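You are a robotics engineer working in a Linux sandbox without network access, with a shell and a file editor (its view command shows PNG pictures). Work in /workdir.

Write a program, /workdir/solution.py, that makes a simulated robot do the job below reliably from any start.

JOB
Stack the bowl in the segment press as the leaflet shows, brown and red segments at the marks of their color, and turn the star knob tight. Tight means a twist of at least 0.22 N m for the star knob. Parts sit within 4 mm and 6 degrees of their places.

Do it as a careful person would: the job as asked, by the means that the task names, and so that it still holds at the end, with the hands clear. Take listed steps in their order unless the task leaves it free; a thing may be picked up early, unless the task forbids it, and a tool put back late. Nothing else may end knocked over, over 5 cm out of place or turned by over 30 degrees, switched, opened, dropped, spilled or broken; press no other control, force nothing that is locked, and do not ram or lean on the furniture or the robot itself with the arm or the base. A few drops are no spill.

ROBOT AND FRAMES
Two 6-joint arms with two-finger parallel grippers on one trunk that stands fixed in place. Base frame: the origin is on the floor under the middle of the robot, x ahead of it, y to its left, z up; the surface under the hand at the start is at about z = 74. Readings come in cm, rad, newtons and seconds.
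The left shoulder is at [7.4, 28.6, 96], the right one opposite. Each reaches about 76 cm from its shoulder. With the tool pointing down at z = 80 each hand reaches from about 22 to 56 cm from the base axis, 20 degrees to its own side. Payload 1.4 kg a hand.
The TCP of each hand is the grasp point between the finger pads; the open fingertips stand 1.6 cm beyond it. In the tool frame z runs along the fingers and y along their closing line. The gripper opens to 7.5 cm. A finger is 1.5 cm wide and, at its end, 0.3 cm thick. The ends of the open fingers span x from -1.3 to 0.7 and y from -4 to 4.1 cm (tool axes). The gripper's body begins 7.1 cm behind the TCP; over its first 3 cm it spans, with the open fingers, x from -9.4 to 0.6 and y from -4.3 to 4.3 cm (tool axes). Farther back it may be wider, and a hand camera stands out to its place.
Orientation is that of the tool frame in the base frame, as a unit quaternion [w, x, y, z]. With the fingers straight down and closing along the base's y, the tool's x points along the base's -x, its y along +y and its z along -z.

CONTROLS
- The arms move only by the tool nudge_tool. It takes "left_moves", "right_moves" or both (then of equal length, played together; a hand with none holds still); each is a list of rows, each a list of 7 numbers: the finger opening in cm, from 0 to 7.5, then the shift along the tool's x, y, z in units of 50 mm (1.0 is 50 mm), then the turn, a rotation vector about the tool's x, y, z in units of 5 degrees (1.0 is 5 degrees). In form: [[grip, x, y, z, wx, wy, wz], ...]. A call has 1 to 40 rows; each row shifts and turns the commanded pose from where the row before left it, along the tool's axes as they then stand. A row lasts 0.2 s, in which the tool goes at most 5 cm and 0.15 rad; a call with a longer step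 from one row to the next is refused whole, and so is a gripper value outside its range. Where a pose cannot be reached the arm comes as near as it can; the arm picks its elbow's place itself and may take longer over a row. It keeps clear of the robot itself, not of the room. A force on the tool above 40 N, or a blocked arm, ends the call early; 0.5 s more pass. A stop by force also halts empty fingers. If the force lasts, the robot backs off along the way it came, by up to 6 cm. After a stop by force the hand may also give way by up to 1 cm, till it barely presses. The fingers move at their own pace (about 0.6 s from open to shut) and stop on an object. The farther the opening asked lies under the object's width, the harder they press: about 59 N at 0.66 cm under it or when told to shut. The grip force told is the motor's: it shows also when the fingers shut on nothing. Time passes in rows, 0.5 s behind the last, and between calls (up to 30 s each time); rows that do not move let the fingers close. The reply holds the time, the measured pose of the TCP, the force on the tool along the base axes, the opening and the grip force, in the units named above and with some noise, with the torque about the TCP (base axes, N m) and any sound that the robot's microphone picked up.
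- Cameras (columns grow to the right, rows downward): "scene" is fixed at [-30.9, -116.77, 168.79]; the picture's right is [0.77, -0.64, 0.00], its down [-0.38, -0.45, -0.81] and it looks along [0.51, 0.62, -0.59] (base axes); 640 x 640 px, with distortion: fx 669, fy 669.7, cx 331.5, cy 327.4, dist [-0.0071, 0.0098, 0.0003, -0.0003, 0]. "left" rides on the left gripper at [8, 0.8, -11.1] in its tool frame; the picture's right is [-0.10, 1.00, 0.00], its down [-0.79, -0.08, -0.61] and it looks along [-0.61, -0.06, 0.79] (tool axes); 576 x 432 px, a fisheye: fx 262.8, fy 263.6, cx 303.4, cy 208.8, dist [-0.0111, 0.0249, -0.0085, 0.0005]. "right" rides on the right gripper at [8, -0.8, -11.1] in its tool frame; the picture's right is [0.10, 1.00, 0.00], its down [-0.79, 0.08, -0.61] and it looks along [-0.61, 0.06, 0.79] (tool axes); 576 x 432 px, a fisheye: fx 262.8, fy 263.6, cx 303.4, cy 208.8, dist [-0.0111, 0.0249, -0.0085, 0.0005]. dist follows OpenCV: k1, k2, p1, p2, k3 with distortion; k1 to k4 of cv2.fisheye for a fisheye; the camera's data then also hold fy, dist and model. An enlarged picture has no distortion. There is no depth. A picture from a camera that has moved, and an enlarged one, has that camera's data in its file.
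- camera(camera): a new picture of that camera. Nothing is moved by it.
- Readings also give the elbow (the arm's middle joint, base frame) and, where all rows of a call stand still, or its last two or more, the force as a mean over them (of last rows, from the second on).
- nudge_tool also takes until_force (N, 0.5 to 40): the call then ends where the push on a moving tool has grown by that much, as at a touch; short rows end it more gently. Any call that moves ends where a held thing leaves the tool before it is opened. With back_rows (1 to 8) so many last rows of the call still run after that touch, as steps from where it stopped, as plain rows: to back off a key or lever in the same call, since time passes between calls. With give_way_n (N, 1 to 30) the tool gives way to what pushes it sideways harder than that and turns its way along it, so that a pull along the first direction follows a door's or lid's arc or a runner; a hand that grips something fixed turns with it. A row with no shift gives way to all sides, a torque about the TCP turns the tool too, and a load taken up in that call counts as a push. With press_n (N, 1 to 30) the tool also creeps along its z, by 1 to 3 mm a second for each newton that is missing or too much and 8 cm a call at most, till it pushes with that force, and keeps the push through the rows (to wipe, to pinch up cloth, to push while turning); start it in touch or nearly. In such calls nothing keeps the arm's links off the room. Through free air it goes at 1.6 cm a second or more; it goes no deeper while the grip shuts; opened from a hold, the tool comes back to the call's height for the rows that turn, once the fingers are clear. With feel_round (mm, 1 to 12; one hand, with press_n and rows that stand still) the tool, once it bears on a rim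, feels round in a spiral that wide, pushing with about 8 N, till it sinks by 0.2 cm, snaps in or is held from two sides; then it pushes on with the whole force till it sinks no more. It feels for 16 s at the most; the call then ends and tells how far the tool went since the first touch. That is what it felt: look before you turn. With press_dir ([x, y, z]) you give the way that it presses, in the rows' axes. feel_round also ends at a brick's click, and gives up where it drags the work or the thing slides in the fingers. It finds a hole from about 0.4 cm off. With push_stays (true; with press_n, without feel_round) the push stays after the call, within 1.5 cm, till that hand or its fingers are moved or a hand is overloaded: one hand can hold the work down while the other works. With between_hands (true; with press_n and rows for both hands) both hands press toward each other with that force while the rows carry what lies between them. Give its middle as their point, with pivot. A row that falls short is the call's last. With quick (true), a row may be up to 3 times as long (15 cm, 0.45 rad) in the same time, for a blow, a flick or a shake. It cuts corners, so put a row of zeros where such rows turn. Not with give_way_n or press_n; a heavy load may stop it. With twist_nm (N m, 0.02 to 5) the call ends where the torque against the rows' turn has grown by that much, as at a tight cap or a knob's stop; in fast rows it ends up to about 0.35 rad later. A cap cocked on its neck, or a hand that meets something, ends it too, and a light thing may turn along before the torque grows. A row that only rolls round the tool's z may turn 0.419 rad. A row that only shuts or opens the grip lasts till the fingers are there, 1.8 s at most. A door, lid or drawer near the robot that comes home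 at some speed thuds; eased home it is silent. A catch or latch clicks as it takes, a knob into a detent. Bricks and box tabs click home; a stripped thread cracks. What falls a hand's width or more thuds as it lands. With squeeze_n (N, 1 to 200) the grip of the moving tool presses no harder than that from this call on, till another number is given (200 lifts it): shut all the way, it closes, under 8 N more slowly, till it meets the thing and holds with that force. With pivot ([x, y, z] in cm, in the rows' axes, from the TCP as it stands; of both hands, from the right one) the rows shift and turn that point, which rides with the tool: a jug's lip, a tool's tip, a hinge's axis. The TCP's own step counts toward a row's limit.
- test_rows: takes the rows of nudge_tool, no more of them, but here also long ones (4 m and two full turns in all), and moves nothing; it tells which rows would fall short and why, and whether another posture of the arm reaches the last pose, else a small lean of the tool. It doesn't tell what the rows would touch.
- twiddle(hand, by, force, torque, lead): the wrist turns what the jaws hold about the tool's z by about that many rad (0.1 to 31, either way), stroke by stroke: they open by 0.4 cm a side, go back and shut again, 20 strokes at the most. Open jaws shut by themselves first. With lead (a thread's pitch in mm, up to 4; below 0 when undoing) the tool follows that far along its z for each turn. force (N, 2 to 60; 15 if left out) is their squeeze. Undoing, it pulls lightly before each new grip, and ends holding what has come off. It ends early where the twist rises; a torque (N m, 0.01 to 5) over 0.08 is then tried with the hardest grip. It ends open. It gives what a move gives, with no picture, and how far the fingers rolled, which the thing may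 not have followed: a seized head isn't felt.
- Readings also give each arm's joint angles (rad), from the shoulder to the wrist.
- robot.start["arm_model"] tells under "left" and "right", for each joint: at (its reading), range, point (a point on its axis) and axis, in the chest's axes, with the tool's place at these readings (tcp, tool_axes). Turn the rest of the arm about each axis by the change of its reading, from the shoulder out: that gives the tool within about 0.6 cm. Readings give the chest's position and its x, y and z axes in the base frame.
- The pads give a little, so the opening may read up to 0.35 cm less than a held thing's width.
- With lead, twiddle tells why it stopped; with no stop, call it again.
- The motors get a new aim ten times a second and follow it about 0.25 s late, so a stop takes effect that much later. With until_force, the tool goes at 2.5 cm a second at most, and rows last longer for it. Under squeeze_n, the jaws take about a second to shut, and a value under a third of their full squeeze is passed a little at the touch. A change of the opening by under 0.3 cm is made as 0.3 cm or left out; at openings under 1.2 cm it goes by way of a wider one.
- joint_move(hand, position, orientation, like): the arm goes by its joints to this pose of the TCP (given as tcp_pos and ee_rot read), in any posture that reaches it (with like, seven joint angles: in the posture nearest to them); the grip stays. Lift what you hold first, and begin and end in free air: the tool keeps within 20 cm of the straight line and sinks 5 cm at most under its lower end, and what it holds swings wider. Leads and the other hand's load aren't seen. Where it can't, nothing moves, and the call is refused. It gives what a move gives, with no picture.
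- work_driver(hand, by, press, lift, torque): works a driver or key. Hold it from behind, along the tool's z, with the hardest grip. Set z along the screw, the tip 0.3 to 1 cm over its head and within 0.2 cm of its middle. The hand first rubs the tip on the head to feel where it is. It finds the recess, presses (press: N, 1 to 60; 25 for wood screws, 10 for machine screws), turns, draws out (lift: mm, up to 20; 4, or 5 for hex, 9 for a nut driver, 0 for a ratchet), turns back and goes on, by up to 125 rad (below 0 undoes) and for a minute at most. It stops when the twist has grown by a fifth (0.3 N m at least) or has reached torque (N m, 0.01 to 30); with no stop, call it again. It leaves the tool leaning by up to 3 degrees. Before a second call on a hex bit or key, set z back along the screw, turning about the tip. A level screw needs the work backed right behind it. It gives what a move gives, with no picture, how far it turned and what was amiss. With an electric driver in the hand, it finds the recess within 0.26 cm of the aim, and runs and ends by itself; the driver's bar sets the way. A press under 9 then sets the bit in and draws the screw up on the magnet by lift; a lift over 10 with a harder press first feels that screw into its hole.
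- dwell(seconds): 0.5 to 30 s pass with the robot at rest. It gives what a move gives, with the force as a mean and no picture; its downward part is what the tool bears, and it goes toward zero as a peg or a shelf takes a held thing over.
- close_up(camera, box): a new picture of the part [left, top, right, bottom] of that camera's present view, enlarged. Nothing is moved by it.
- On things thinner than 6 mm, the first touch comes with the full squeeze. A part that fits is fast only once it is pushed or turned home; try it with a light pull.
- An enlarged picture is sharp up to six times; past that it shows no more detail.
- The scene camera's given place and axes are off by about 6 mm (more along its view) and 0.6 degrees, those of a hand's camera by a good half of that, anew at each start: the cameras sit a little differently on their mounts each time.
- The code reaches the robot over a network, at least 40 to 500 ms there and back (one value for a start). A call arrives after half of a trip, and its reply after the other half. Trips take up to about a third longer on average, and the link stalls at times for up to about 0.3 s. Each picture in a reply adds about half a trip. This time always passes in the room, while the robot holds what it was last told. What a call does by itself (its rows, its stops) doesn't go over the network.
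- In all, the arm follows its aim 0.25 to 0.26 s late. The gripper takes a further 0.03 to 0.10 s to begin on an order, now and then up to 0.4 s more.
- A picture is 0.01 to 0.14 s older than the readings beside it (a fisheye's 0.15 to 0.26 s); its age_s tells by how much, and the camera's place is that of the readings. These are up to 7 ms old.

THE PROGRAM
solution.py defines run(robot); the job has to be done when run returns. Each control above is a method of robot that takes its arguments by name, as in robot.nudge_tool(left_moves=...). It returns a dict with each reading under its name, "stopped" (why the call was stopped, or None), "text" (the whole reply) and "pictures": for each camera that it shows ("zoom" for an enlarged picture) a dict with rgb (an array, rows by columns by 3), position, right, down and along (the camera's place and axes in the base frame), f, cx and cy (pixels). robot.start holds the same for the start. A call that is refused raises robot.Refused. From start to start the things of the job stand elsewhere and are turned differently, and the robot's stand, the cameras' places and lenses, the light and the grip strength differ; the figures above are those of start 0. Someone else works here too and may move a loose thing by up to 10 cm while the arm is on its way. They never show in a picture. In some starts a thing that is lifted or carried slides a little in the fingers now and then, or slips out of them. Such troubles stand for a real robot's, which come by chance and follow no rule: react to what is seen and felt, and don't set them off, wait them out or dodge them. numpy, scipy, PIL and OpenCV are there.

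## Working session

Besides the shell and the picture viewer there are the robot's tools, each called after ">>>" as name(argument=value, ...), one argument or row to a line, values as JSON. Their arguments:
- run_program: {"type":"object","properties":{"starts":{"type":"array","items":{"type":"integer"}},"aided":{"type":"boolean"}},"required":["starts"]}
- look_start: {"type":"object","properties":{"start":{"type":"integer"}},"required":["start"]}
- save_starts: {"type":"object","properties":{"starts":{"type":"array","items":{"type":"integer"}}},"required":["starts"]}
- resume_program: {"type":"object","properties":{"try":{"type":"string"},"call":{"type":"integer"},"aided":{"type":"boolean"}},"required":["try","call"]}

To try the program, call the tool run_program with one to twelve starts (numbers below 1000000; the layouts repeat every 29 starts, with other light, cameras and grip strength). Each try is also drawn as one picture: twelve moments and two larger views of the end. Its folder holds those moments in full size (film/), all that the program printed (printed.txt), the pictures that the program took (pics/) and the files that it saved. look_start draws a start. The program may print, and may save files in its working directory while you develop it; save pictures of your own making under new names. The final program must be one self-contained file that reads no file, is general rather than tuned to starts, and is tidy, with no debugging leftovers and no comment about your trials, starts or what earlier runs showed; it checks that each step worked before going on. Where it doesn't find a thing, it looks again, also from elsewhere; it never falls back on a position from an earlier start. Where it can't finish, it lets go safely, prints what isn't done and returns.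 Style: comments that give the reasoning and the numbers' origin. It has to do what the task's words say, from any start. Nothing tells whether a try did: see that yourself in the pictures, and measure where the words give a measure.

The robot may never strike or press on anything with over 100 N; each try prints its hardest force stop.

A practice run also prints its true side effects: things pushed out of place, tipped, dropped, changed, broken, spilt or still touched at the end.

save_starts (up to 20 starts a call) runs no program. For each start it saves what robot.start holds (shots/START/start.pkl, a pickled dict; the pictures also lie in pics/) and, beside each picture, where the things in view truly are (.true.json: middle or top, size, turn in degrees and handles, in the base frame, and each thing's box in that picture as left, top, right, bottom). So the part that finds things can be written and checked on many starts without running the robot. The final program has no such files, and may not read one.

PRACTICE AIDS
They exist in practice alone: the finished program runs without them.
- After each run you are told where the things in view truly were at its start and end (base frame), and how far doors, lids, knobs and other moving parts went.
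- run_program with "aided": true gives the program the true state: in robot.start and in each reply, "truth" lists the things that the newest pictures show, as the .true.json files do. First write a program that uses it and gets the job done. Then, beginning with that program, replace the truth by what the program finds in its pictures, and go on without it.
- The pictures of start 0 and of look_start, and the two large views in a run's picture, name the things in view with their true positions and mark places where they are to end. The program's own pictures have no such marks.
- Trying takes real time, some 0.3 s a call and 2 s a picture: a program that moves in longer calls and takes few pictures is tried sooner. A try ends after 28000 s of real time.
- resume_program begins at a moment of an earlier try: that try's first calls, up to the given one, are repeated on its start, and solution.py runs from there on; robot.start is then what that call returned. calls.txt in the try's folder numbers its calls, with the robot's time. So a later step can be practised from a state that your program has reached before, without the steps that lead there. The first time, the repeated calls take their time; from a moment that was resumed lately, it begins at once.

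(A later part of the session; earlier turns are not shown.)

```bash
cd /workdir/dev; cat src/70_sight.py; cat hook.py; cat brief.sh; cat build.py
```

```text
# ---------------------------------------------------------------------------------------------
# Keeping track of the press and the parts with the hands' cameras.
# ---------------------------------------------------------------------------------------------
DOWN = np.diag([-1.0, 1, -1])  # fingers straight down, camera toward the robot


class Stuck(Exception):
    """The job cannot go on."""


class Lookout:
    def __init__(self, robot):
        self.arms = left, right = [Arm(robot, side) for side in ("left", "right")]
        left.other, right.other = right, left
        self.room, self.gauge = Room(self.arms), Gauge(self.arms)
        self.random = np.random.default_rng(0)

    def overhead(self, arm, bearing):
        """Joint angles from which the camera sees a third of the table; bearing counts outward."""
        bearing *= np.sign(arm.foot[1])
        R = turn(Z * bearing) @ turn(-Y * 12 * DEG) @ DOWN
        return arm.joints_for(pose(R, arm.foot * [1, 1, 0] + polar(16, bearing, 113) - R @ arm.mount[:3, 3]))

    def travel(self, arm, goal, pace=0.7):
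        """Go to joint angles by a clear way, with the other arm parked. Returns whether the arm got there."""
        for mover, q in ((arm.other, self.overhead(arm.other, 55 * DEG)), (arm, goal)):
            if mover is arm or np.abs(mover.joints - q).max() > 0.2:
                self.leave_rod(mover)
                way, roomy = self.room.route(mover, q)
                if way is None or mover.follow(way, pace if roomy else 0.4):
                    return False
        return True

    def leave_rod(self, arm):
        """Fingers that stand close by the rod first rise along it; they would catch it as they open or swing."""
        if self.room.ground is not None:
            tip = carry(inverse(self.room.press) @ arm.tool, Z * TIP)
            if norm(tip[:2]) < 6.5 and tip[2] < ROD_TOP + 1:
                arm.glide(shift(Z * (ROD_TOP + 2 - tip[2])) @ arm.tool, 0.45, still=0, free=False)

    def vantages(self, arm, point, distance):
        """Joint angles from which the camera sees a point from about that far, the best first."""
        count, random = 3000, self.random
        toward = np.arctan2(*(point - arm.foot)[1::-1])
        sights = np.array([polar(np.sin(slant), way, -np.cos(slant)) for slant, way in zip(
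            random.uniform(0, 62 * DEG, count), toward + random.normal(0, 0.6, count))])
        ranges = distance * random.uniform(0.85, 1.9, count)
        seen = arm.mount[:3, :3] @ unit([0, -0.5, 1])  # the point is to show well clear of the fingers
        tools = np.tile(np.eye(4), (count, 1, 1))
        for T, sight, roll, far in zip(tools, sights, random.uniform(-2, 2, count), ranges):
            R = turn(Z * (toward + roll)) @ DOWN
            T[:3, :3] = turn_onto(R @ seen, sight) @ R
            T[:3, 3] = point - far * sight - T[:3, :3] @ arm.mount[:3, 3]
        joints = arm.joints_for(tools)
        costs = 3 * np.abs(ranges / distance - 1) + 1.5 * (1 + sights[:, 2]) + 0.2 * np.abs(joints[:, 5])
        obstacles = self.room.obstacles(arm.load and arm.load.thing)
        for number in np.argsort(np.where(arm.leeway(joints) > 0.12, costs, np.inf)):
            if arm.leeway(joints[number]) > 0.12 and \
                    self.room.clearance(arm, joints[number], 3, obstacles, 3.5, arm.load, 3.5) >= 3.5:
                yield joints[number]

    def visit(self, arm, point, distance, count):
        """Take the arm to several vantages that differ from each other, pausing at each."""
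        visited = []
        for q in self.vantages(arm, point, distance):
            if all(norm((q - old) * [3, 2, 2, 1.5, 2, 1]) > 1.3 for old in visited) and self.travel(arm, q):
                visited.append(q)
                yield
                if len(visited) == count:
                    return

    def tiles(self, arm):
        """Six pictures that cover what the arm can see of the table, each with the readings it was taken at."""
        views = []
        for bearing in (45, 0, -45):
            if self.travel(arm, self.overhead(arm, bearing * DEG), pace=1):
                views += [arm.window([left, -1.0], [left + 1.2, 0.2]) for left in (-1.15, -0.05)]
        return views

    def prepare(self):
        """Raise the hands, find the press, calibrate both arms on it, and map the board."""
        room = self.room
        for arm in self.arms:
            if arm.tool[2, 3] < 98:
                arm.glide(shift(Z * (98 - arm.tool[2, 3])) @ arm.tool, 0.5)
        views = []
        for arm in self.arms:
            arm.set_grip(3.5)
            if self.travel(arm, self.overhead(arm, -20 * DEG)):
                for _ in range(3):
                    if arm.find_mount() or not self.travel(arm, arm.joints + [0.15, 0, 0, 0, 0, 0]):
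                        break
            arm.grip = 0.0  # shut fingers hide the least
            views += self.tiles(arm)
        self.locate_press(views)
        for view in views:
            view.pose = view.arm.camera_at(*view.readings)
        room.ground = Ground(views, room.press[:3, 3])
        for arm in self.arms:
            arm.grey[:] = room.ground.grey([view for view in views if view.arm is arm])
        room.ground.trim(views)
        for kind, count in STOCK.items():
            fits = discover(views, kind, room.bodies(), room.ground)[:count]
            room.things += [Thing(kind, fit.pose) for fit in fits]
            room.things += [Thing(kind, None) for _ in range(count - len(fits))]

    def locate_press(self, views):
        """Try the likeliest places of the press from close by.

        Until the arms are calibrated, views from different postures disagree by up to 15 cm; so each pair of
        tiles makes its own guess.
        """
        guesses = [guess_press(pair, [42, 0], 55) for pair in zip(views[::2], views[1::2])]
        for score, guess in sorted(guesses, key=lambda entry: -entry[0]):
            if score > 0.3:
                self.room.press = guess
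                self.gauge.forget_press(guess)
                near, far = sorted(self.arms, key=lambda arm: norm(arm.foot - guess[:3, 3]))
                if self.study_press(near, 4):
                    self.study_press(far, 4)
                    return
        raise Stuck("the press was not found")

    def study_press(self, arm, count):
        """Look at the whole press from several sides, widely at first. Returns whether it was seen."""
        room, seen = self.room, 0
        for _ in self.visit(arm, room.press[:3, 3] + 3 * Z, 33, count + 3):
            centre, reach = room.press[:3, 3], 6 if seen else 14
            view = arm.look([centre + 17 * Z] + [centre + polar(9 + reach, angle) for angle in POCKETS[::3]])
            if arm.load:
                view.blind |= view.silhouette(arm.load.thing.kind.solids, arm.tool @ inverse(arm.load.grip))
            if any(thing.seat is not None for thing in room.things):
                fit = follow_press(view, room.stack(), room.press, reach)
            else:
                fit = find_press(view, centre, reach)
            if fit.match > 0.5:
                self.gauge.update(arm, view, fit)
                room.move_press(self.gauge.press)
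                seen += 1
            if seen == count:
                break
        return seen > 0

    def seek_press(self):
        """Find the press again, which may have been moved; an empty hand sees more of it."""
        arms = sorted(self.arms, key=lambda arm: (bool(arm.load), norm(arm.foot - self.room.press[:3, 3])))
        if not any(self.study_press(arm, 2) for arm in arms):
            raise Stuck("the press was lost from sight")

    def see_press(self, arm, view, held=None):
        """The press's pose in a picture taken close over it, or None.

        Its own edges are the surer guide. Where little of them shows, those of the parts in it are added.
        """
        room, spread = self.room, [0.6, 0.6, 0.6, 0.012, 0.012, 0.03]
        for stacked in (False, True):
            shape = room.stack() if stacked else PRESS
            hiders = [t.body for t in room.things if (t is held or not t.lost)
                      and not (stacked and t.seat is not None and t.kind is not KNOB)]
            fit = fit_edges(view, shape, room.press, spread, 12, hiders)
            if fit.match < 0.6 and fit.count:
                others = [fit_edges(view, shape, T, spread, 12, hiders)
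                          for T in slide_onto_edges(view, shape, room.press, 2, hiders)]
                fit = max([fit] + others, key=lambda fit: fit.match)
            if fit.match > 0.45 and fit.count > 170:
                self.gauge.update(arm, view, fit)
                room.move_press(self.gauge.press)
                return fit.pose
        return None

    def see_held(self, view, plan, doubt):
        """Take the grip from a picture. The pads square the part, but it may slide and turn between them.

        Close over the press, marks and shadows pass for the part's edges. So a new grip is believed only if it
        fits better by doubt than the known one does.
        """
        arm, kind = plan.arm, plan.thing.kind
        guess, pads, R = arm.tool @ inverse(plan.grip), arm.tool @ shift(Z * (TIP - 0.6)), arm.tool[:3, :3]
        mix = np.block([[R, np.cross(R.T, (guess - pads)[:3, 3]).T], [np.zeros((3, 3)), R]])
        square = 0.15 if plan.pinch.cost >= (2 if kind is KNOB else 6) else 0.04
        spread = mix @ np.diag(np.square([0.4, 0.15, 0.4, square, 0.2, square])) @ mix.T
        # The fingers hide only what lies behind them, and the part is partly before them.
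        hiders = [(Solids(finger_solids(arm.opening + 0.1)), arm.tool),
                  *in_line(view, guess[:3, 3], kind.radius, self.room.bodies(plan.thing))]
        view.blind, blind = np.zeros_like(view.blind), view.blind
        best = kept = fit_edges(view, kind.shape, guess, [0.015] * 3 + [0.004] * 3, 3, hiders)
        if kept.match + doubt < 0.85:
            best = fit_edges(view, kind.shape, guess, spread, 12, hiders)
        if max(best.match, kept.match + doubt) < 0.65:
            turned = [pads @ spin(Y * angle * DEG) @ inverse(pads) @ guess for angle in range(-45, 46, 3)]
            steps = square_grid(min(0.6 * kind.radius, 3), 0.15) @ R.T[::2]
            others = [fit_edges(view, kind.shape, T, spread, 12, hiders)
                      for T in sweep(view, kind.shape, turned, steps, hiders, 5)]
            best = max([best] + others, key=lambda other: other.match + 0.04 * (other is best))
        view.blind = blind
        if best.match <= max(kept.match + doubt, 0.35):
            best, kept.pose = kept, guess
        plan.thing.pose = kind.like(best.pose, guess)
        plan.grip = inverse(plan.thing.pose) @ arm.tool
        return best

    def sits(self, view, press, thing, seat):
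        """A fit of a part at its seat, and its step from there.

        It is taken to lie flat, within the seat's play of about 1 mm, unless standing on a rim with one side
        explains the picture far better; marks and shadows alone let a free fit gain up to 0.2.
        """
        kind = thing.kind
        T, others = kind.like(press @ seat.pose, thing.pose), self.room.bodies(thing)
        spread = [0.08, 0.08, 0.03 + 0.1 * (seat.gate > 2.5 or kind in RINGS), 0.01, 0.01, 0.03]
        flat, tilt = fit_edges(view, kind.shape, T, spread, 6, others), 0.55 / kind.radius
        cocked = [fit_edges(view, kind.shape, nudged(T, np.r_[0.4 * Z, polar(tilt, way)]),
                            [0.25] * 3 + [0.6 * tilt] * 2 + [0.08], 8, others) for way in POCKETS[::3]]
        fit = max([flat] + cocked, key=lambda fit: fit.match + 0.24 * (fit is flat))
        return fit, gap(fit.pose, kind.like(T, fit.pose))

    def see_knob(self, arm, thing):
        """Find how the knob is turned and how far it has gone down the rod. Returns whether it was seen."""
        view = arm.look_round()
        press = self.see_press(arm, view)
        press = self.room.press if press is None else press
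        fit = max((fit_edges(view, KNOB.shape, press @ pose(turn(Z * yaw), Z * (ROD_TOP + up)),
                             [0.05, 0.05, 0.4, 0.02, 0.02, 0.3], 10)
                   for yaw in np.arange(0, 60, 15) * DEG for up in (0.3, 0.7, 1.2)), key=lambda fit: fit.match)
        if fit.match > 0.45:
            thing.seat = inverse(press) @ fit.pose
            thing.pose = self.room.press @ thing.seat
        return fit.match > 0.45

    def refit(self, view, thing, careful):
        """Fit a resting thing near its last pose, and failing that in any pose."""
        kind, room, point = thing.kind, self.room, thing.pose[:3, 3]

        def leans(fit):
            return kind.nearest_rest(fit.pose)[1] > 0.1

        fit = search(view, kind, point, 1.8, room.bodies(thing), room.ground, [thing.pose])
        if fit.score < (0.75 if careful else 0.55) or careful and leans(fit):
            other = search(view, kind, point, 2.5, room.bodies(thing), room.ground)
            fit = other if other.score - 0.08 * leans(other) > fit.score - 0.08 * leans(fit) + 0.03 else fit
        return fit

    def observe(self, arm, view, target=None, held=None):
        """Bring the loose things near the hand up to date, and find those that are not where they were."""
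        room = self.room
        near = [t for t in room.things if t.seat is None and not t.lost and t is not held
                and norm(t.pose[:3, 3] - arm.tool[:3, 3]) < 14 + t.kind.radius]
        for thing in sorted(near, key=lambda t: t is not target):
            shape, hiders = thing.kind.shape, in_line(view, thing.pose[:3, 3], thing.kind.radius, room.bodies(thing))
            whole = len(shape.visible(carry(inverse(thing.pose), view.eye))[0])
            if thing is target or len(Outline(view, shape, thing.pose, hiders, 9999)) > 0.8 * whole:
                fit = self.refit(view, thing, thing is target)
                thing.lost = fit.score < 0.45
                if thing is target and fit.score > 0.65 and room.ground.bears(thing.kind, fit.pose):
                    self.gauge.level(arm, view, fit, room.ground.level(fit.pose[:3, 3]) + thing.kind.drop(fit.pose))
                    room.move_press(self.gauge.press)
                if fit.score > 0.65 or (thing is target and not thing.lost):
                    thing.pose = thing.kind.like(fit.pose, thing.pose)
        self.recover([view])

    def recover(self, views, anywhere=False):
        """Give what the views show besides the known things to the lost ones."""
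        for kind in STOCK:
            lost = [t for t in self.room.things if t.lost and t.kind is kind]
            if lost:
                for fit in discover(views, kind, self.room.bodies(), self.room.ground, 0.6, anywhere)[:len(lost)]:
                    thing = min(lost, key=lambda t: np.inf if t.pose is None else norm((t.pose - fit.pose)[:3, 3]))
                    thing.pose, thing.lost, thing.hunted = fit.pose, False, False
                    lost.remove(thing)

    def nearest_arm(self, point):
        arm = min(self.arms, key=lambda arm: norm(arm.foot - point))
        arm.grip = 0.0  # shut fingers hide the least
        return arm

    def review(self, thing):
        """Look at a thing from close by."""
        arm = self.nearest_arm(thing.pose[:3, 3])
        for _ in self.visit(arm, thing.pose[:3, 3], 19, 1):
            self.observe(arm, arm.look_at(thing.pose[:3, 3], thing.kind.radius + 6), thing)

    def comb(self, thing, point, count):
        """Look for a lost thing round a point, from so many sides. Returns whether it was found."""
        arm = self.nearest_arm(point)
        for _ in self.visit(arm, point, 30, count):
            view = arm.look_at(point, 15)
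            for anywhere in (False, norm(point - self.room.press[:3, 3]) < 22):
                self.recover([view], anywhere)
            if not thing.lost:
                return True
        return False

    def hunt(self, thing, thorough):
        """Look for a lost thing round its last place, then over the whole table: from high up, or piece by piece."""
        if thing.pose is not None and self.comb(thing, np.r_[thing.pose[:2, 3], BOARD], 3):
            return
        if thorough:
            spots = [[x, y, 0] for y in range(-42, 43, 21) for x in (-14, 10)]
            any(self.comb(thing, spot, 1) for spot in carry(self.room.ground.pose, spots))
        for arm in self.arms:
            if thing.lost:
                arm.grip = 0.0
                views = self.tiles(arm)
                for anywhere in (False, True):
                    self.recover(views, anywhere)
import pickle, time, traceback, os, io, sys
np.set_printoptions(suppress=True,linewidth=200,precision=1)
LOG=[]; NZ=[0]; JOB=[None]; TRACE=open('trace.txt','w'); T0=time.process_time(); W0=time.time(); W=[W0]; CALLS=[0]; TRUTH=[None]
RESUME=globals().get('RESUME'); CAP=globals().get('CAP',4500)
def now(): return max(a.reply['t'] for a in JOB[0].arms) if JOB[0] else 0
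def say(*a): print(f'{now():6.1f} z{NZ[0]-1}',*[np.round(x,2) if isinstance(x,float) else x for x in a],file=TRACE,flush=True)
def save_log(): pickle.dump(LOG,open('log.pkl','wb'))
def state(a): return dict(side=a.side,aim=a.aim.copy(),read=a.read.copy(),errors=a.errors.copy(),opening=a.opening,grip=a.grip,force=a.force,torque=a.reply[a.side+'_torque'],mount=a.mount.copy(),t=a.reply['t'],grey=a.grey.copy(),tool=a.tool,learnt=a.learnt.copy())
def wrapm(cls,name):
    def deco(f):
        old=getattr(cls,name); setattr(cls,name,lambda self,*a,**k:f(old,self,*a,**k))
    return deco
MM=[10,10,10,57,57,57]
class Spy:
    def __init__(self,robot): self.robot=robot; self.start=robot.start; self.Refused=robot.Refused
    def __getattr__(self,name):
        f=getattr(self.robot,name)
        def call(**k):
            if CALLS[1:]==[]: CALLS.append(0); r=f(**k); CALLS[0]+=1; W[0]=time.time(); return r
            if time.time()-W[0]>CAP: raise Stuck('dev: wall time')
            CALLS[0]+=1; r=f(**k); t=r.get('text','')
            if 'truth' in r: TRUTH[0]=r['truth']
            extra=' '.join(l for l in t.split('\n') if not l.startswith(('left_','right_','chest','t:','left joints','right joints')))
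            if r.get('stopped') or name in('twiddle','work_driver') or 'feel_round' in k or any(w in t for w in('short','cannot','sound','thud','reach','click')): say('   !!',name,extra.replace('; the commanded pose is now the measured one','')[:500])
            return r
        return call
@wrapm(Arm,'play')
def _(old,self,rows,**o):
    before=state(self); out=old(self,rows,**o)
    LOG.append(dict(state(self),what='play',before=before,aims=np.array([r[0] for r in rows]),stopped=out,options=o,mode=MODE[0]))
    return out
MODE=[None]
@wrapm(Arm,'follow')
def _(old,self,path,*a,**k):
    MODE[0]=dict(free=k.get('free',True),goal=path[-1].copy(),start=self.joints,n=len(path)); out=old(self,path,*a,**k); MODE[0]=None; return out
@wrapm(Arm,'window')
def _(old,self,low,high):
    v=old(self,low,high); v.number=NZ[0]; NZ[0]+=1
    LOG.append(dict(state(self),what='view',zoom=v.number,pose=v.pose.copy(),low=low,high=high,truth=TRUTH[0],press=JOB[0] and JOB[0].room.press)); return v
def notefit(what,view,kind,fit,**k):
    if fit.pose is not None: LOG.append(dict(what='fit',tag=what,zoom=view.number,kind=kind,pose=inverse(view.pose)@fit.pose,match=fit.match,score=fit.score,count=fit.count,**k))
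@wrapm(Arm,'find_mount')
def _(old,self):
    m=self.mount.copy(); ok=old(self); say('mount',self.side,ok,gap(m,self.mount)*[10,10,10,1000,1000,1000]); return ok
@wrapm(Gauge,'update')
def _(old,self,arm,view,fit):
    e=gap(fit.pose,self.press); old(self,arm,view,fit); notefit('press',view,'press',fit)
    if fit.match<.55 or (JOB[0].room.ground is not None and norm(e[:3])>.6): say('   press',arm.side,fit.match,fit.count,e*MM)
@wrapm(Lookout,'see_press')
def _(old,self,*a):
    T=old(self,*a)
    if T is None: say('   PRESS NOT SEEN')
    return T
@wrapm(Lookout,'see_held')
def _(old,self,view,plan,doubt):
    g=plan.grip; fit=old(self,view,plan,doubt); notefit('held',view,plan.thing.kind.name,fit); loose=doubt==-1
    A,B=inverse(g),inverse(plan.grip); d=gap(A,B)*MM
    if loose or np.abs(d).max()>.8 or fit.match<.5: say('   held',fit.match,fit.count,d,'open',plan.arm.opening)
    return fit
@wrapm(Lookout,'refit')
def _(old,self,view,thing,careful):
    fit=old(self,view,thing,careful); notefit('rest',view,thing.kind.name,fit); d=gap(thing.pose,thing.kind.like(fit.pose,thing.pose))*MM
    if careful or fit.score<.6 or np.abs(d).max()>15: say('   refit','TARGET' if careful else '',thing.kind.name,thing.pose[:3,3],fit.score,d)
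    return fit
@wrapm(Lookout,'hunt')
def _(old,self,thing,*a):
    say('HUNT',thing.kind.name,None if thing.pose is None else thing.pose[:3,3],*a); old(self,thing,*a); say('  ->',thing.lost or thing.pose[:3,3])
def tilt_of(T): return round(float(np.degrees(np.arccos(min(1,abs(T[2,2]))))))
@wrapm(Lookout,'prepare')
def _(old,self):
    JOB[0]=self
    if RESUME: return load_state(self)
    old(self); say('press',self.room.press[:3,3],yaw_of(self.room.press)/DEG,'board',self.room.ground.pose[:2,3],self.room.ground.half)
    say('map',' '.join(f"{t.kind.name[0]}{t.kind.name.split()[-1][0]}"+('LOST' if t.lost else f"{t.pose[:2,3].round().astype(int)}t{tilt_of(t.pose)}") for t in self.room.things))
KINDS={k.name:k for k in STOCK}
def dump_state(job):
    room=job.room; seats=[s for step in job.steps for s in step]
    arms=[{k:(v if k!='reply' else {n:x for n,x in v.items() if n!='pictures'}) for k,v in a.__dict__.items() if k not in('robot','chain','errors','lens','load','other')} for a in job.arms]
    things=[dict(t.__dict__,kind=t.kind.name,at=[i for i,s in enumerate(seats) if s.thing is t]) for t in room.things]
    g=room.ground
    pickle.dump(dict(arms=arms,things=things,press=room.press,gauge=(job.gauge.state,job.gauge.covariance),ground=dict(pose=g.pose,half=g.half,corners=g.corners,field=g.field.corners,solids=g.solids.corners)),open(f'state_{CALLS[0]}.pkl','wb'))
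def load_state(job):
    d=pickle.loads(RESUME['state']) if isinstance(RESUME,dict) else RESUME; room=job.room; seats=[s for step in job.steps for s in step]
    for a,s in zip(job.arms,d['arms']): a.__dict__.update(s)
    job.gauge.state[:]=d['gauge'][0]; job.gauge.covariance=d['gauge'][1]; room.press=d['press']
    room.ground=g=Ground.__new__(Ground); g.__dict__.update(d['ground']); g.field=Solids(g.field); g.solids=Solids(g.solids)
    for s in d['things']:
        t=Thing(KINDS[s['kind']],None); t.__dict__.update({k:v for k,v in s.items() if k not in('kind','at')}); room.things.append(t)
        for i in s['at']: seats[i].thing=t
def lean(T): return round(float(np.degrees(np.arccos(min(1,-T[2,2])))))
def tell(p): return f'{p.arm.side} -> '+(f'seat {yaw_of(p.seat.pose)/DEG:.0f}' if p.seat else f'{p.target[:2,3]} t{tilt_of(p.target)}')+f' effort {p.effort} lean {lean(p.tool)}'
@wrapm(Job,'choose')
def _(old,self,seats):
    if max(t.failures for t in self.room.things)>4.5: raise Stuck('dev: too many failures')
    save_log(); dump_state(self); c=CALLS[0]; p=old(self,seats); t=p.thing
    say(f'PLAN [call {c}] {t.kind.name} {t.pose[:3,3]} t{tilt_of(t.pose)} lean {lean(t.pose@p.grip)} pinch {p.pinches.index(p.pinch)} {tell(p)} cost {p.cost:.0f} cpu {time.process_time()-T0:.0f} wall {time.time()-W0:.0f}'); return p
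@wrapm(Job,'replan')
def _(old,self,plan,aside):
    say('REPLAN',aside); ok=old(self,plan,aside); say('  ->',ok and tell(plan)); return ok
@wrapm(Job,'set_aside')
def _(old,self,plan): say('SET ASIDE'); old(self,plan)
@wrapm(Lookout,'review')
def _(old,self,t): say('REVIEW',t.kind.name); old(self,t)
@wrapm(Gauge,'level')
def _(old,self,arm,view,fit,h):
    z=fit.pose[2,3]; old(self,arm,view,fit,h)
    if abs(z-h)>.2: say('   level',arm.side,(z-h)*10,(fit.pose[2,3]-h)*10)
@wrapm(Job,'pick')
def _(old,self,plan):
    ok=old(self,plan)
    if not ok: say('PICK FAILED',plan.arm.opening)
    return ok
@wrapm(Job,'inspect')
def _(old,self,*a):
    try: return old(self,*a)
    except Slipped: say('SLIPPED',a[0].arm.opening,a[0].arm.tool[:3,3]); raise
@wrapm(Room,'route')
def _(old,self,arm,goal,*a):
    w=old(self,arm,goal,*a)
    if not w[1]: say('   NO ROUTE' if w[0] is None else '   narrow',arm.side,arm.tool[:3,3],arm.tool_at(goal)[:3,3])
    return w
_run=run
def run(robot):
    spy=Spy(robot)
    if RESUME: spy.start=pickle.loads(RESUME['start']); CALLS[0]=RESUME['call']
    pickle.dump({k:v for k,v in spy.start.items()},open('start.pkl','wb'))
    try: _run(spy)
    except Exception: say(traceback.format_exc()); print(traceback.format_exc()[-400:])
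    save_log(); say('END cpu',time.process_time()-T0,'wall',time.time()-W0)
#!/bin/bash
# brief.sh PREFIX: incidents per try
cd /workdir/runs
for d in $1_start*; do echo "== $d $(cat $d/printed.txt | head -3 | tr '\n' ' ') $(grep 'knob at' $d/trace.txt | tail -1 | cut -c8-) plans $(grep -c PLAN.\\[ $d/trace.txt) stalls $(grep -c stall $d/trace.txt)"
grep -E "HUNT|NOT SEEN|!!|ASIDE|SLIP|FAIL|Trace|Error|REVIEW|HOOK|NO ROUTE|REPLAN|pull" $d/trace.txt | grep -v "twist\|torque" | sed 's/nudge_tool//; s/  */ /g; s/^ *[0-9.]* //' | cut -c1-${2:-75} | tr '\n' '|'; echo; done
"""python3 dev/build.py [extra dev files]: concatenates src/ (+ dev files) into solution.py"""
import glob,sys
parts=[open(p).read() for p in sorted(glob.glob('/workdir/dev/src/*.py'))]+[open('/workdir/dev/'+p).read() for p in sys.argv[1:]]
text='\n\n\n'.join(p.strip('\n') for p in parts)+'\n'
compile(text,'solution.py','exec'); open('/workdir/solution.py','w').write(text); print(text.count('\n'),'lines')
```

```bash
cd /workdir/dev; cat src/30_view.py src/37_parts.py
```

```text
# ---------------------------------------------------------------------------------------------
# Pictures, and fitting a shape's edges to them.
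# ---------------------------------------------------------------------------------------------
def camera_pose(picture):
    axes = np.array([picture["right"], picture["down"], picture["along"]]).T
    return pose(Rotation.from_matrix(axes).as_matrix(), picture["position"])


# Each material's colours lie along a line in (ln R/G, ln G/B), with the grey of the board at zero.
HUES = {"grey": (-0.02, -0.02, 0.04, 0.03), "green": (-0.22, 0.18, -0.14, 0.22), "maple": (0.05, 0.19, 0.26, 0.5),
        "walnut": (0.19, 0.1, 0.41, 0.35), "padauk": (0.58, 0.12, 1.0, 0.38), "orange": (0.56, 0.48, 0.83, 1.2),
        "yellow": (0.12, 0.85, 0.25, 1.5)}


def hue_table():
    grid = np.stack(np.mgrid[:256, :256], -1) / 100 - 0.6
    distances = []
    for line in HUES.values():
        start, span = np.array(line[:2]), np.subtract(line[2:], line[:2])
        share = np.clip((grid - start) @ span / (span @ span), 0, 1)
        distances.append(np.linalg.norm(grid - start - share[..., None] * span, axis=-1))
    return np.argmin(distances, 0)


HUE_TABLE = hue_table()


def chroma(rgb, grey):
    logs = np.log((rgb + np.float32(4)) / np.asarray(grey, np.float32))
    return logs[..., :2] - logs[..., 1:]


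class View:
    """A square picture free of distortion, with the pose of its camera and a mask of what the hand hides."""

    def __init__(self, rgb, f, centre, camera, grey):
        self.rgb, self.f, self.centre, self.pose, self.grey = rgb, float(f), np.array(centre, float), camera, grey
        self.size = rgb.shape[0]
        self.blind = np.zeros(rgb.shape[:2], np.uint8)
        self.maps = {}

    def smooth(self):
        return cv2.GaussianBlur(self.rgb.astype(np.float32), (0, 0), 1.2)

    def slopes(self):
        """Slopes relative to the brightness around, so that a contrast is the same in light and in shade
        (the 14 keeps the grain in black down), split into brightness and two colour parts."""
        around = cv2.blur(cv2.blur(self.smooth, (13, 13)), (13, 13)) + 14
        mix = np.array([[1 / 3, 1 / 3, 1 / 3], [1.3, -1.3, 0], [0, 1.3, -1.3]], np.float32)
        return [cv2.transform(cv2.Sobel(self.smooth, -1, *order, scale=1 / 8) / around, mix)
                for order in ((1, 0), (0, 1))]

    def hues(self):
        index = np.clip((chroma(self.smooth, self.grey) + 0.6) * 100, 0, 255).astype(np.uint8)
        return HUE_TABLE[index[..., 0], index[..., 1]]

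    def mask(self, colour):
        return self.hues == list(HUES).index(colour)

    def edge_map(self, sector, width):
        """From 0 to 1, whether an edge with one of eight directions passes within about width pixels."""
        if (sector, width) not in self.maps:
            nx, ny = float(np.cos(sector * np.pi / 8)), float(np.sin(sector * np.pi / 8))
            dx, dy = self.slopes
            power = np.maximum(np.square(dx * nx + dy * ny).sum(-1) - 2 * np.square(dy * nx - dx * ny).sum(-1), 0)
            strength = np.where(self.blind > 0, 0.3, power / (power + 0.03 ** 2)).astype(np.float32)
            self.maps[sector, width] = cv2.blur(cv2.dilate(strength, np.ones((width, width))), (width, width))
        return self.maps[sector, width]

    def towards(self, point, radius, scale):
        """The view of a camera in the same place that looks straight at a point, at scale pixels per cm."""
        size, distance = int(2 * radius * scale) + 1, norm(point - self.eye)
        camera = pose(turn_onto(self.pose[:3, 2], unit(point - self.eye)) @ self.pose[:3, :3], self.eye)
        part = View(np.zeros((size, size, 3)), scale * distance, [size // 2] * 2, camera, self.grey)
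        pixels = self.project(self.eye + 10 * part.rays(np.stack(np.mgrid[:size, :size][::-1], -1)))
        shrink = self.scale(point) / scale
        source = cv2.GaussianBlur(self.rgb, (0, 0), 0.4 * shrink) if shrink > 1.5 else self.rgb
        part.rgb = cv2.remap(source, pixels.astype(np.float32), None, cv2.INTER_LINEAR, None, cv2.BORDER_REPLICATE)
        part.blind = (~self.shows(pixels, 1)).astype(np.uint8)
        return part

    @property
    def eye(self):
        return self.pose[:3, 3]

    def project(self, points):
        local = (np.asarray(points, float) - self.eye) @ self.pose[:3, :3]
        return self.centre + self.f * local[..., :2] / np.maximum(local[..., 2:], 0.5)

    def rays(self, pixels):
        flat = (np.asarray(pixels, float) - self.centre) / self.f
        return unit(np.concatenate([flat, np.ones_like(flat[..., :1])], -1)) @ self.pose[:3, :3].T

    def on_level(self, pixels, z):
        rays = self.rays(pixels)
        return self.eye + rays * ((z - self.eye[2]) / rays[..., 2:])

    def scale(self, point):
        """Pixels per cm at a point."""
        return self.f / max((point - self.eye) @ self.pose[:3, 2], 0.5)

    def shows(self, pixels, border=3):
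        inside = ((pixels > border) & (pixels < self.size - 1 - border)).all(-1)
        index = np.clip(pixels, 0, self.size - 1).astype(int)
        return inside & (self.blind[index[..., 1], index[..., 0]] == 0)

    def silhouette(self, solids, T, first=None):
        """A mask of the solids, or of the first so many of them."""
        mask = np.zeros((self.size, self.size), np.uint8)
        for corners in solids.corners[:first]:
            pixels = np.clip(self.project(carry(T, corners)), -4000, 4000)
            cv2.fillConvexPoly(mask, cv2.convexHull(np.round(pixels * 4).astype(np.int32)), 1, shift=2)
        return mask

    def contrast(self, pixels, normals):
        """How strong an edge with that normal is at those pixels; crossing edges count against it."""
        where = pixels.astype(np.float32)
        dx, dy = (cv2.remap(s, where, None, cv2.INTER_LINEAR) for s in self.slopes)
        nx, ny = normals[..., :1].astype(np.float32), normals[..., 1:].astype(np.float32)
        across, along = dx * nx + dy * ny, dy * nx - dx * ny
        return np.sqrt(np.maximum((across ** 2).sum(-1) - 2 * (along ** 2).sum(-1), 0))


class Outline:
    """The edge points of a posed shape that a view shows, with their normals in the picture."""

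    def __init__(self, view, shape, T, hiders=(), most=700):
        index, outer = shape.visible(carry(inverse(T), view.eye))
        keep = view.shows(view.project(carry(T, shape.points[index])))
        for solids, where in hiders:
            back = inverse(where)
            keep &= ~solids.hides(carry(back @ T, shape.points[index]), carry(back, view.eye), 0.03)
        stride = int(keep.sum()) // most + 1
        self.index, self.outer = index[keep][::stride], outer[keep][::stride]
        self.points = carry(T, shape.points[self.index])
        self.pixels = view.project(self.points)
        along = shape.along[self.index] @ T[:3, :3].T
        self.normals = unit(view.project(self.points + 0.01 * along) - self.pixels)[:, ::-1] * [1, -1]
        # The points of an edge that runs along the line of sight crowd together, so they count for less.
        self.weights = np.linalg.norm(np.cross(along, unit(self.points - view.eye)), axis=1) + 0.01
        self.view, self.origin = view, T[:3, 3]

    def __len__(self):
        return len(self.index)

    def jacobian(self):
        """How far each point moves along its normal for a step of the shape (see nudged)."""
        view = self.view
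        local = (self.points - view.eye) @ view.pose[:3, :3]
        outward = -(self.normals * local[:, :2]).sum(1) / local[:, 2]
        push = (view.f / local[:, 2:] * np.c_[self.normals, outward]) @ view.pose[:3, :3].T
        return np.c_[push, np.cross(self.points - self.origin, push)]

    def edges(self, reach):
        """The picture's edges on each normal: their offsets in pixels, and weights from 0 to 1."""
        offsets = np.arange(-reach - 1, reach + 2)
        pixels = self.pixels[:, None] + offsets[None, :, None] * self.normals[:, None]
        along = 2.0 * (self.normals[:, ::-1] * [1, -1])[:, None]
        strength = sum(self.view.contrast(pixels + k * along, self.normals[:, None]) for k in (-1, 0, 1)) / 3
        before, here, after = strength[:, :-2], strength[:, 1:-1], strength[:, 2:]
        peak = (here > before) & (here >= after) & self.view.shows(pixels[:, 1:-1])
        fine = 0.5 * (before - after) / np.minimum(before - 2 * here + after, -1e-6)
        # After the blur, a step of 10 % in tone rises by 0.025 a pixel; grain stays under half of that.
        return offsets[1:-1] + np.clip(fine, -0.5, 0.5), peak * here ** 2 / (here ** 2 + 0.02 ** 2) * (here > 0.006)


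class Fit:
    """A pose found in a picture. match is the share of the visible edge points that lie on an edge."""

    def __init__(self, T, match=0.0, count=0, information=None):
        self.pose, self.match, self.count, self.information = T, match, count, information
        self.score = 0.0


def fit_edges(view, shape, guess, spread, reach=8, hiders=(), prior=None):
    """Pull a shape's edges onto the picture's, first softly from reach pixels away, then sharply.

    spread (six values, as a step) tells how far the pose may be from prior, which is guess unless given.
    """
    T, prior = guess, guess if prior is None else prior
    stiffness = np.diag(1 / np.square(spread)) if np.ndim(spread) == 1 else np.linalg.inv(spread)
    widths = np.geomspace(max(reach / 2, 1.2), 0.9, 3 if reach < 8 else 4)
    for width in widths:
        outline = Outline(view, shape, T, hiders)
        if len(outline) < 12:
            return Fit(guess)
        offsets, weights = outline.edges(int(2.5 * width) + 2)
        J, step, pull = outline.jacobian(), np.zeros(6), gap(T, prior)
        # Neighbouring points share their errors, so all of them count as 40 independent ones at the most.
        share = min(1.0, 40 / len(outline)) / width ** 2
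        for _ in range(8):
            near = weights * np.exp(-0.5 * ((offsets - (J @ step)[:, None]) / width) ** 2)
            total = near.sum(1)
            target = (near * offsets).sum(1) / np.maximum(total, 1e-9)
            trust = share * outline.weights * total / (total + 0.25)
            information = J.T @ (trust[:, None] * J)
            step = np.linalg.solve(information + stiffness, J.T @ (trust * target) + stiffness @ pull)
        T = nudged(T, step)
    hits = (weights * (np.abs(offsets - (J @ step)[:, None]) < 1.6)).max(1)
    # One long edge fits almost anywhere, so the direction that fits worst counts as well.
    ways = np.round(np.arctan2(*outline.normals.T) / (np.pi / 4)) % 4
    shares = [outline.weights * (ways == way) / outline.weights.sum() for way in range(4)]
    worst = min(hits @ share / share.sum() for share in shares if share.sum() > 0.1)
    return Fit(T, float(0.6 * hits @ sum(shares) + 0.4 * worst), len(outline), information)


def edge_scores(outline, shifts, width):
    """The share of an outline that lies on the picture's edges, for each shift in pixels (of all or each point)."""
    sectors = np.round(np.arctan2(outline.normals[:, 1], outline.normals[:, 0]) / (np.pi / 8)).astype(int) % 8
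    pixels = (outline.pixels[:, None] + shifts).astype(np.float32)
    scores = np.zeros(pixels.shape[1])
    for sector in np.unique(sectors):
        where = pixels[sectors == sector]
        scores += cv2.remap(outline.view.edge_map(sector, width), where, None, cv2.INTER_NEAREST).sum(0)
    return scores / max(len(outline), 1)


def square_grid(reach, step):
    line = step * np.arange(-(reach // step), reach // step + 1)
    return np.stack(np.meshgrid(line, line), -1).reshape(-1, 2)


def swung(view, T, pixels):
    """T moved across the line of sight by so many pixels."""
    centre = view.project(T[:3, 3])
    return pose(T[:3, :3], view.eye + view.rays(centre + pixels) * norm(T[:3, 3] - view.eye))


def slide_onto_edges(view, shape, guess, reach, hiders=(), tries=3):
    """Poses within reach cm across the line of sight at which the shape's edges fit best."""
    pixel_reach = reach * view.scale(guess[:3, 3])
    step = max(2, int(pixel_reach / 25))
    shifts = square_grid(pixel_reach, step)
    scores = edge_scores(Outline(view, shape, guess, hiders, most=220), shifts, step // 2 * 2 + 3)
    found = []
    for _ in range(tries):
        best = shifts[scores.argmax()]
        scores[np.linalg.norm(shifts - best, axis=1) < max(8, pixel_reach / 6)] = -1
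        found.append(swung(view, guess, best))
    return found


def sweep(view, shape, poses, steps, hiders=(), tries=3):
    """Each pose shifted by the step that lays its edges best on the picture's; the best few of these."""
    ranked = []
    for T in poses:
        outline = Outline(view, shape, T, hiders, 260)
        scores = edge_scores(outline, view.project(outline.points[:, None] + steps) - outline.pixels[:, None], 5)
        ranked.append((scores.max(), shift(steps[scores.argmax()]) @ T))
    return [T for _, T in sorted(ranked, key=lambda entry: -entry[0])[:tries]]
# ---------------------------------------------------------------------------------------------
# The loose parts. Each has its origin at half height, with z up as it sits in the press.
# ---------------------------------------------------------------------------------------------
# The fingers close along a line through a point, on that width; their tips pass the point by depth.
Pinch = collections.namedtuple("Pinch", "point closing width depth cost")


class Kind:
    """A sort of part.

    folds: how often it repeats in a turn about z (0 if it is round). flips: whether upside down is the same.
    rests: the ways it can lie, as the direction that then points down; it may be put down in the first stands.
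    slack: by how many degrees it may be let go tilted and still fall into the intended rest.
    """

    def __init__(self, name, colour, shape, folds, flips, rests, pinches, slack=0, stands=1):
        self.name, self.colour, self.shape, self.folds, self.flips = name, colour, shape, folds, flips
        self.rests, self.slack, self.stands = unit(rests), slack, stands
        self.pinches = [Pinch(tuple(point), tuple(closing), *rest) for point, closing, *rest in pinches]
        self.solids, self.radius = shape.solids, shape.radius
        self.half = float(shape.corners[:, 2].max())
        steps = folds or 24
        self.symmetries = np.array([spin(Z * 2 * np.pi * k / steps) @ spin(X * np.pi * flip)
                                    for flip in range(1 + flips) for k in range(steps)])

    def drop(self, T):
        """How far its lowest point lies under its origin."""
        return -float((self.shape.corners @ T[2, :3]).min())

    def lying(self, down, yaw):
        """The pose in which it lies on z = 0 with that direction down."""
        R = turn(Z * yaw) @ (turn(X * np.pi) if down[2] > 0.999 else turn_onto(down, -Z))
        return pose(R, Z * self.drop(R))

    def nearest_rest(self, T):
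        """The rest that a pose is nearest to, as a direction of this very pose, and the angle to it."""
        down = -T[2, :3]
        rests = np.vstack([self.rests @ S[:3, :3].T for S in self.symmetries])
        best = rests[(rests @ down).argmax()]
        return best, float(np.arccos(min(best @ down, 1.0)))

    def like(self, T, model):
        """The description of pose T, among those that symmetry allows, which is nearest to a model pose."""
        T = max((T @ S for S in self.symmetries), key=lambda pose_: np.trace(model[:3, :3].T @ pose_[:3, :3]))
        return T if self.folds else T @ spin(Z * yaw_of(inverse(T) @ model))


def cylinder(radius, low, high, sides=24):
    return prism_edges(regular(radius, sides), low, high), [prism_corners(regular(radius, sides), low, high)]


def segment_kind(wood):
    """A twelfth of a ring, with its long face toward +x."""
    polygon = [(-1.2, -1.195), (1.2, -1.84), (1.2, 1.84), (-1.2, 1.195)]
    shape = Shape(prism_edges(polygon, -1.1, 1.1), [prism_corners(polygon, -1.1, 1.1)], 0.15)
    # The fingertips end at half height, over the press's fence. The slanted faces give a poor hold.
    pinches = [(0 * X, X, 2.4, 0.05, 0), (0 * X, Z, 2.2, 0.25, 0), (0 * X, X, 2.4, -0.4, 6), (0 * X, Z, 2.2, -0.4, 6),
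               (0.1 * X, Y, 3.4, 0.25, 13)]
    return Kind(wood + " segment", wood, shape, 1, True, [-Z, polar(1, 105 * DEG), X, -X], pinches, 20, 2)


def ring_kind(wood, outer, inner):
    """A twelve-sided ring, 1.9 high; outer and inner are the distances of its flats from the axis."""
    out, hole = (regular(r / np.cos(15 * DEG), 12, 15 * DEG) for r in (outer, inner))
    shape = Shape(prism_edges(out, -0.95, 0.95) + prism_edges(hole[::-1], -0.95, 0.95),
                  [prism_corners([out[k - 1], out[k], hole[k], hole[k - 1]], -0.95, 0.95) for k in range(12)])
    wall, width = X * (outer + inner) / 2, outer - inner
    pinches = [(wall, X, width, depth, cost) for depth, cost in ((0.45, 0), (0.1, 2), (-0.2, 5))]
    # A finger may be wider than a flat of the hole. Set in its middle, it bears evenly on the two next to it.
    pinches += [(wall + [-0.1, along, 0], X, width + 0.2, depth, cost)
                for along, depth, cost in ((0.2, 0.45, 1), (0.55, 0.45, 1), (0.75, 0.2, 2))]
    return Kind(wood + " ring", wood, shape, 12, True, [-Z], pinches)


def spider_kind():
    """A hub with three fins, whose chamfered steps lie 1 mm inside the three rings."""
    low, profile, steps = -3.55, [(1.0, -3.55)], []
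    for radius, top in ((5.1, -0.83), (4.0, 1.1), (3.0, 3.05)):
        corners = [(radius, low), (radius, top - 0.54), (radius - 0.32, top)]
        profile, steps, low = profile + corners, steps + [[(0, low), *corners, (0, top)]], top
    hub, solids = cylinder(1.13, -3.55, 3.55, 16)
    edges = [e for e in hub if e[1][2] > 0] + painted(regular(0.55, 12), 3.55)
    fin = [e for e in prism_edges(profile + [(1.0, low)], -0.31, 0.31) if max(e[0][0], e[1][0]) > 1.1]
    for angle in np.arange(3) * 120 * DEG:
        T = spin(Z * angle) @ spin(X * 90 * DEG)
        edges += placed(T, fin)
        solids += [carry(T, prism_corners(step, -0.31, 0.31)) for step in steps]
    pinches = [((r, 0, z), Y, 0.62, 0.6, cost) for r, z, cost in ((2.4, 1.2, 0), (2.9, -0.2, 0), (3.8, -1.6, 2))]
    lying = polar(np.cos(15 * DEG), 60 * DEG, np.sin(15 * DEG))
    return Kind("spider", "orange", Shape(edges, solids), 3, False, [-Z, lying], pinches, 15, 2)


def disc_kind():
    (plate, plate_solid), (foot, foot_solid) = cylinder(4.17, -1.5, 0, 36), cylinder(2.38, 0.01, 1.5)
    shape = Shape(plate + foot + painted(regular(0.55, 12), 1.5), plate_solid + foot_solid)
    pinches = [(0.75 * Z, X, 4.76, depth, cost) for depth, cost in ((0.3, 0), (0.0, 2))]
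    return Kind("base disc", "walnut", shape, 0, False, [-Z], pinches)


def washer_kind():
    edges, solids = cylinder(1.71, -0.75, 0.75)
    edges += painted(regular(0.57, 12), 0.75) + painted(regular(0.57, 12), -0.75, -Z)
    return Kind("washer", "steel", Shape(edges, solids, 0.1), 0, True, [-Z, X], [(0 * X, X, 3.42, 0.2, 0)], 35)


def knob_kind():
    """A hub under a core with six lobes. Black on black, only its outline and its top's rim can be seen."""
    hub, solids = cylinder(0.95, -1.45, -0.15, 16)
    edges = [e for e in hub if e[1][2] < -1.4 or e[4]] + painted(regular(1.5), 1.38)
    solids.append(prism_corners(regular(1.45, 12), -0.15, 1.45))
    lobe, (lobe_solid,) = cylinder(0.69, -0.15, 1.3, 16)
    for angle in POCKETS[::2]:
        T = spin(Z * angle) @ shift(X * 1.69)
        edges += placed(T, [e[:4] + (True,) for e in lobe if e[0][0] + e[1][0] > -0.5])
        solids.append(carry(T, lobe_solid))
    # It lies on its hub, on two lobes, on two lobes and the hub's rim, on its top, or on one lobe and the rim.
    rests = [-Z, polar(1, 30 * DEG), polar(0.734, 30 * DEG, -0.679), Z, polar(0.673, 0, -0.74)]
    pinches = [(0.55 * Z, Y, 4.3, 0.7, 0), (0.55 * Z, X, 4.76, 0.7, 2)]
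    return Kind("star knob", "black", Shape(edges, solids, 0.1), 6, False, rests, pinches, 10, 3)


MAPLE, WALNUT, PADAUK = (segment_kind(wood) for wood in ("maple", "walnut", "padauk"))
RINGS = [ring_kind("walnut", 7.6, 5.2), ring_kind("maple", 6.5, 4.1), ring_kind("padauk", 5.4, 3.1)]
SPIDER, DISC, WASHER, KNOB = spider_kind(), disc_kind(), washer_kind(), knob_kind()
# How many there are, the largest first: a piece of a ring could otherwise pass for a segment.
STOCK = {**dict.fromkeys([*RINGS, SPIDER, DISC], 1), MAPLE: 6, WALNUT: 3, PADAUK: 3, KNOB: 1, WASHER: 1}
```

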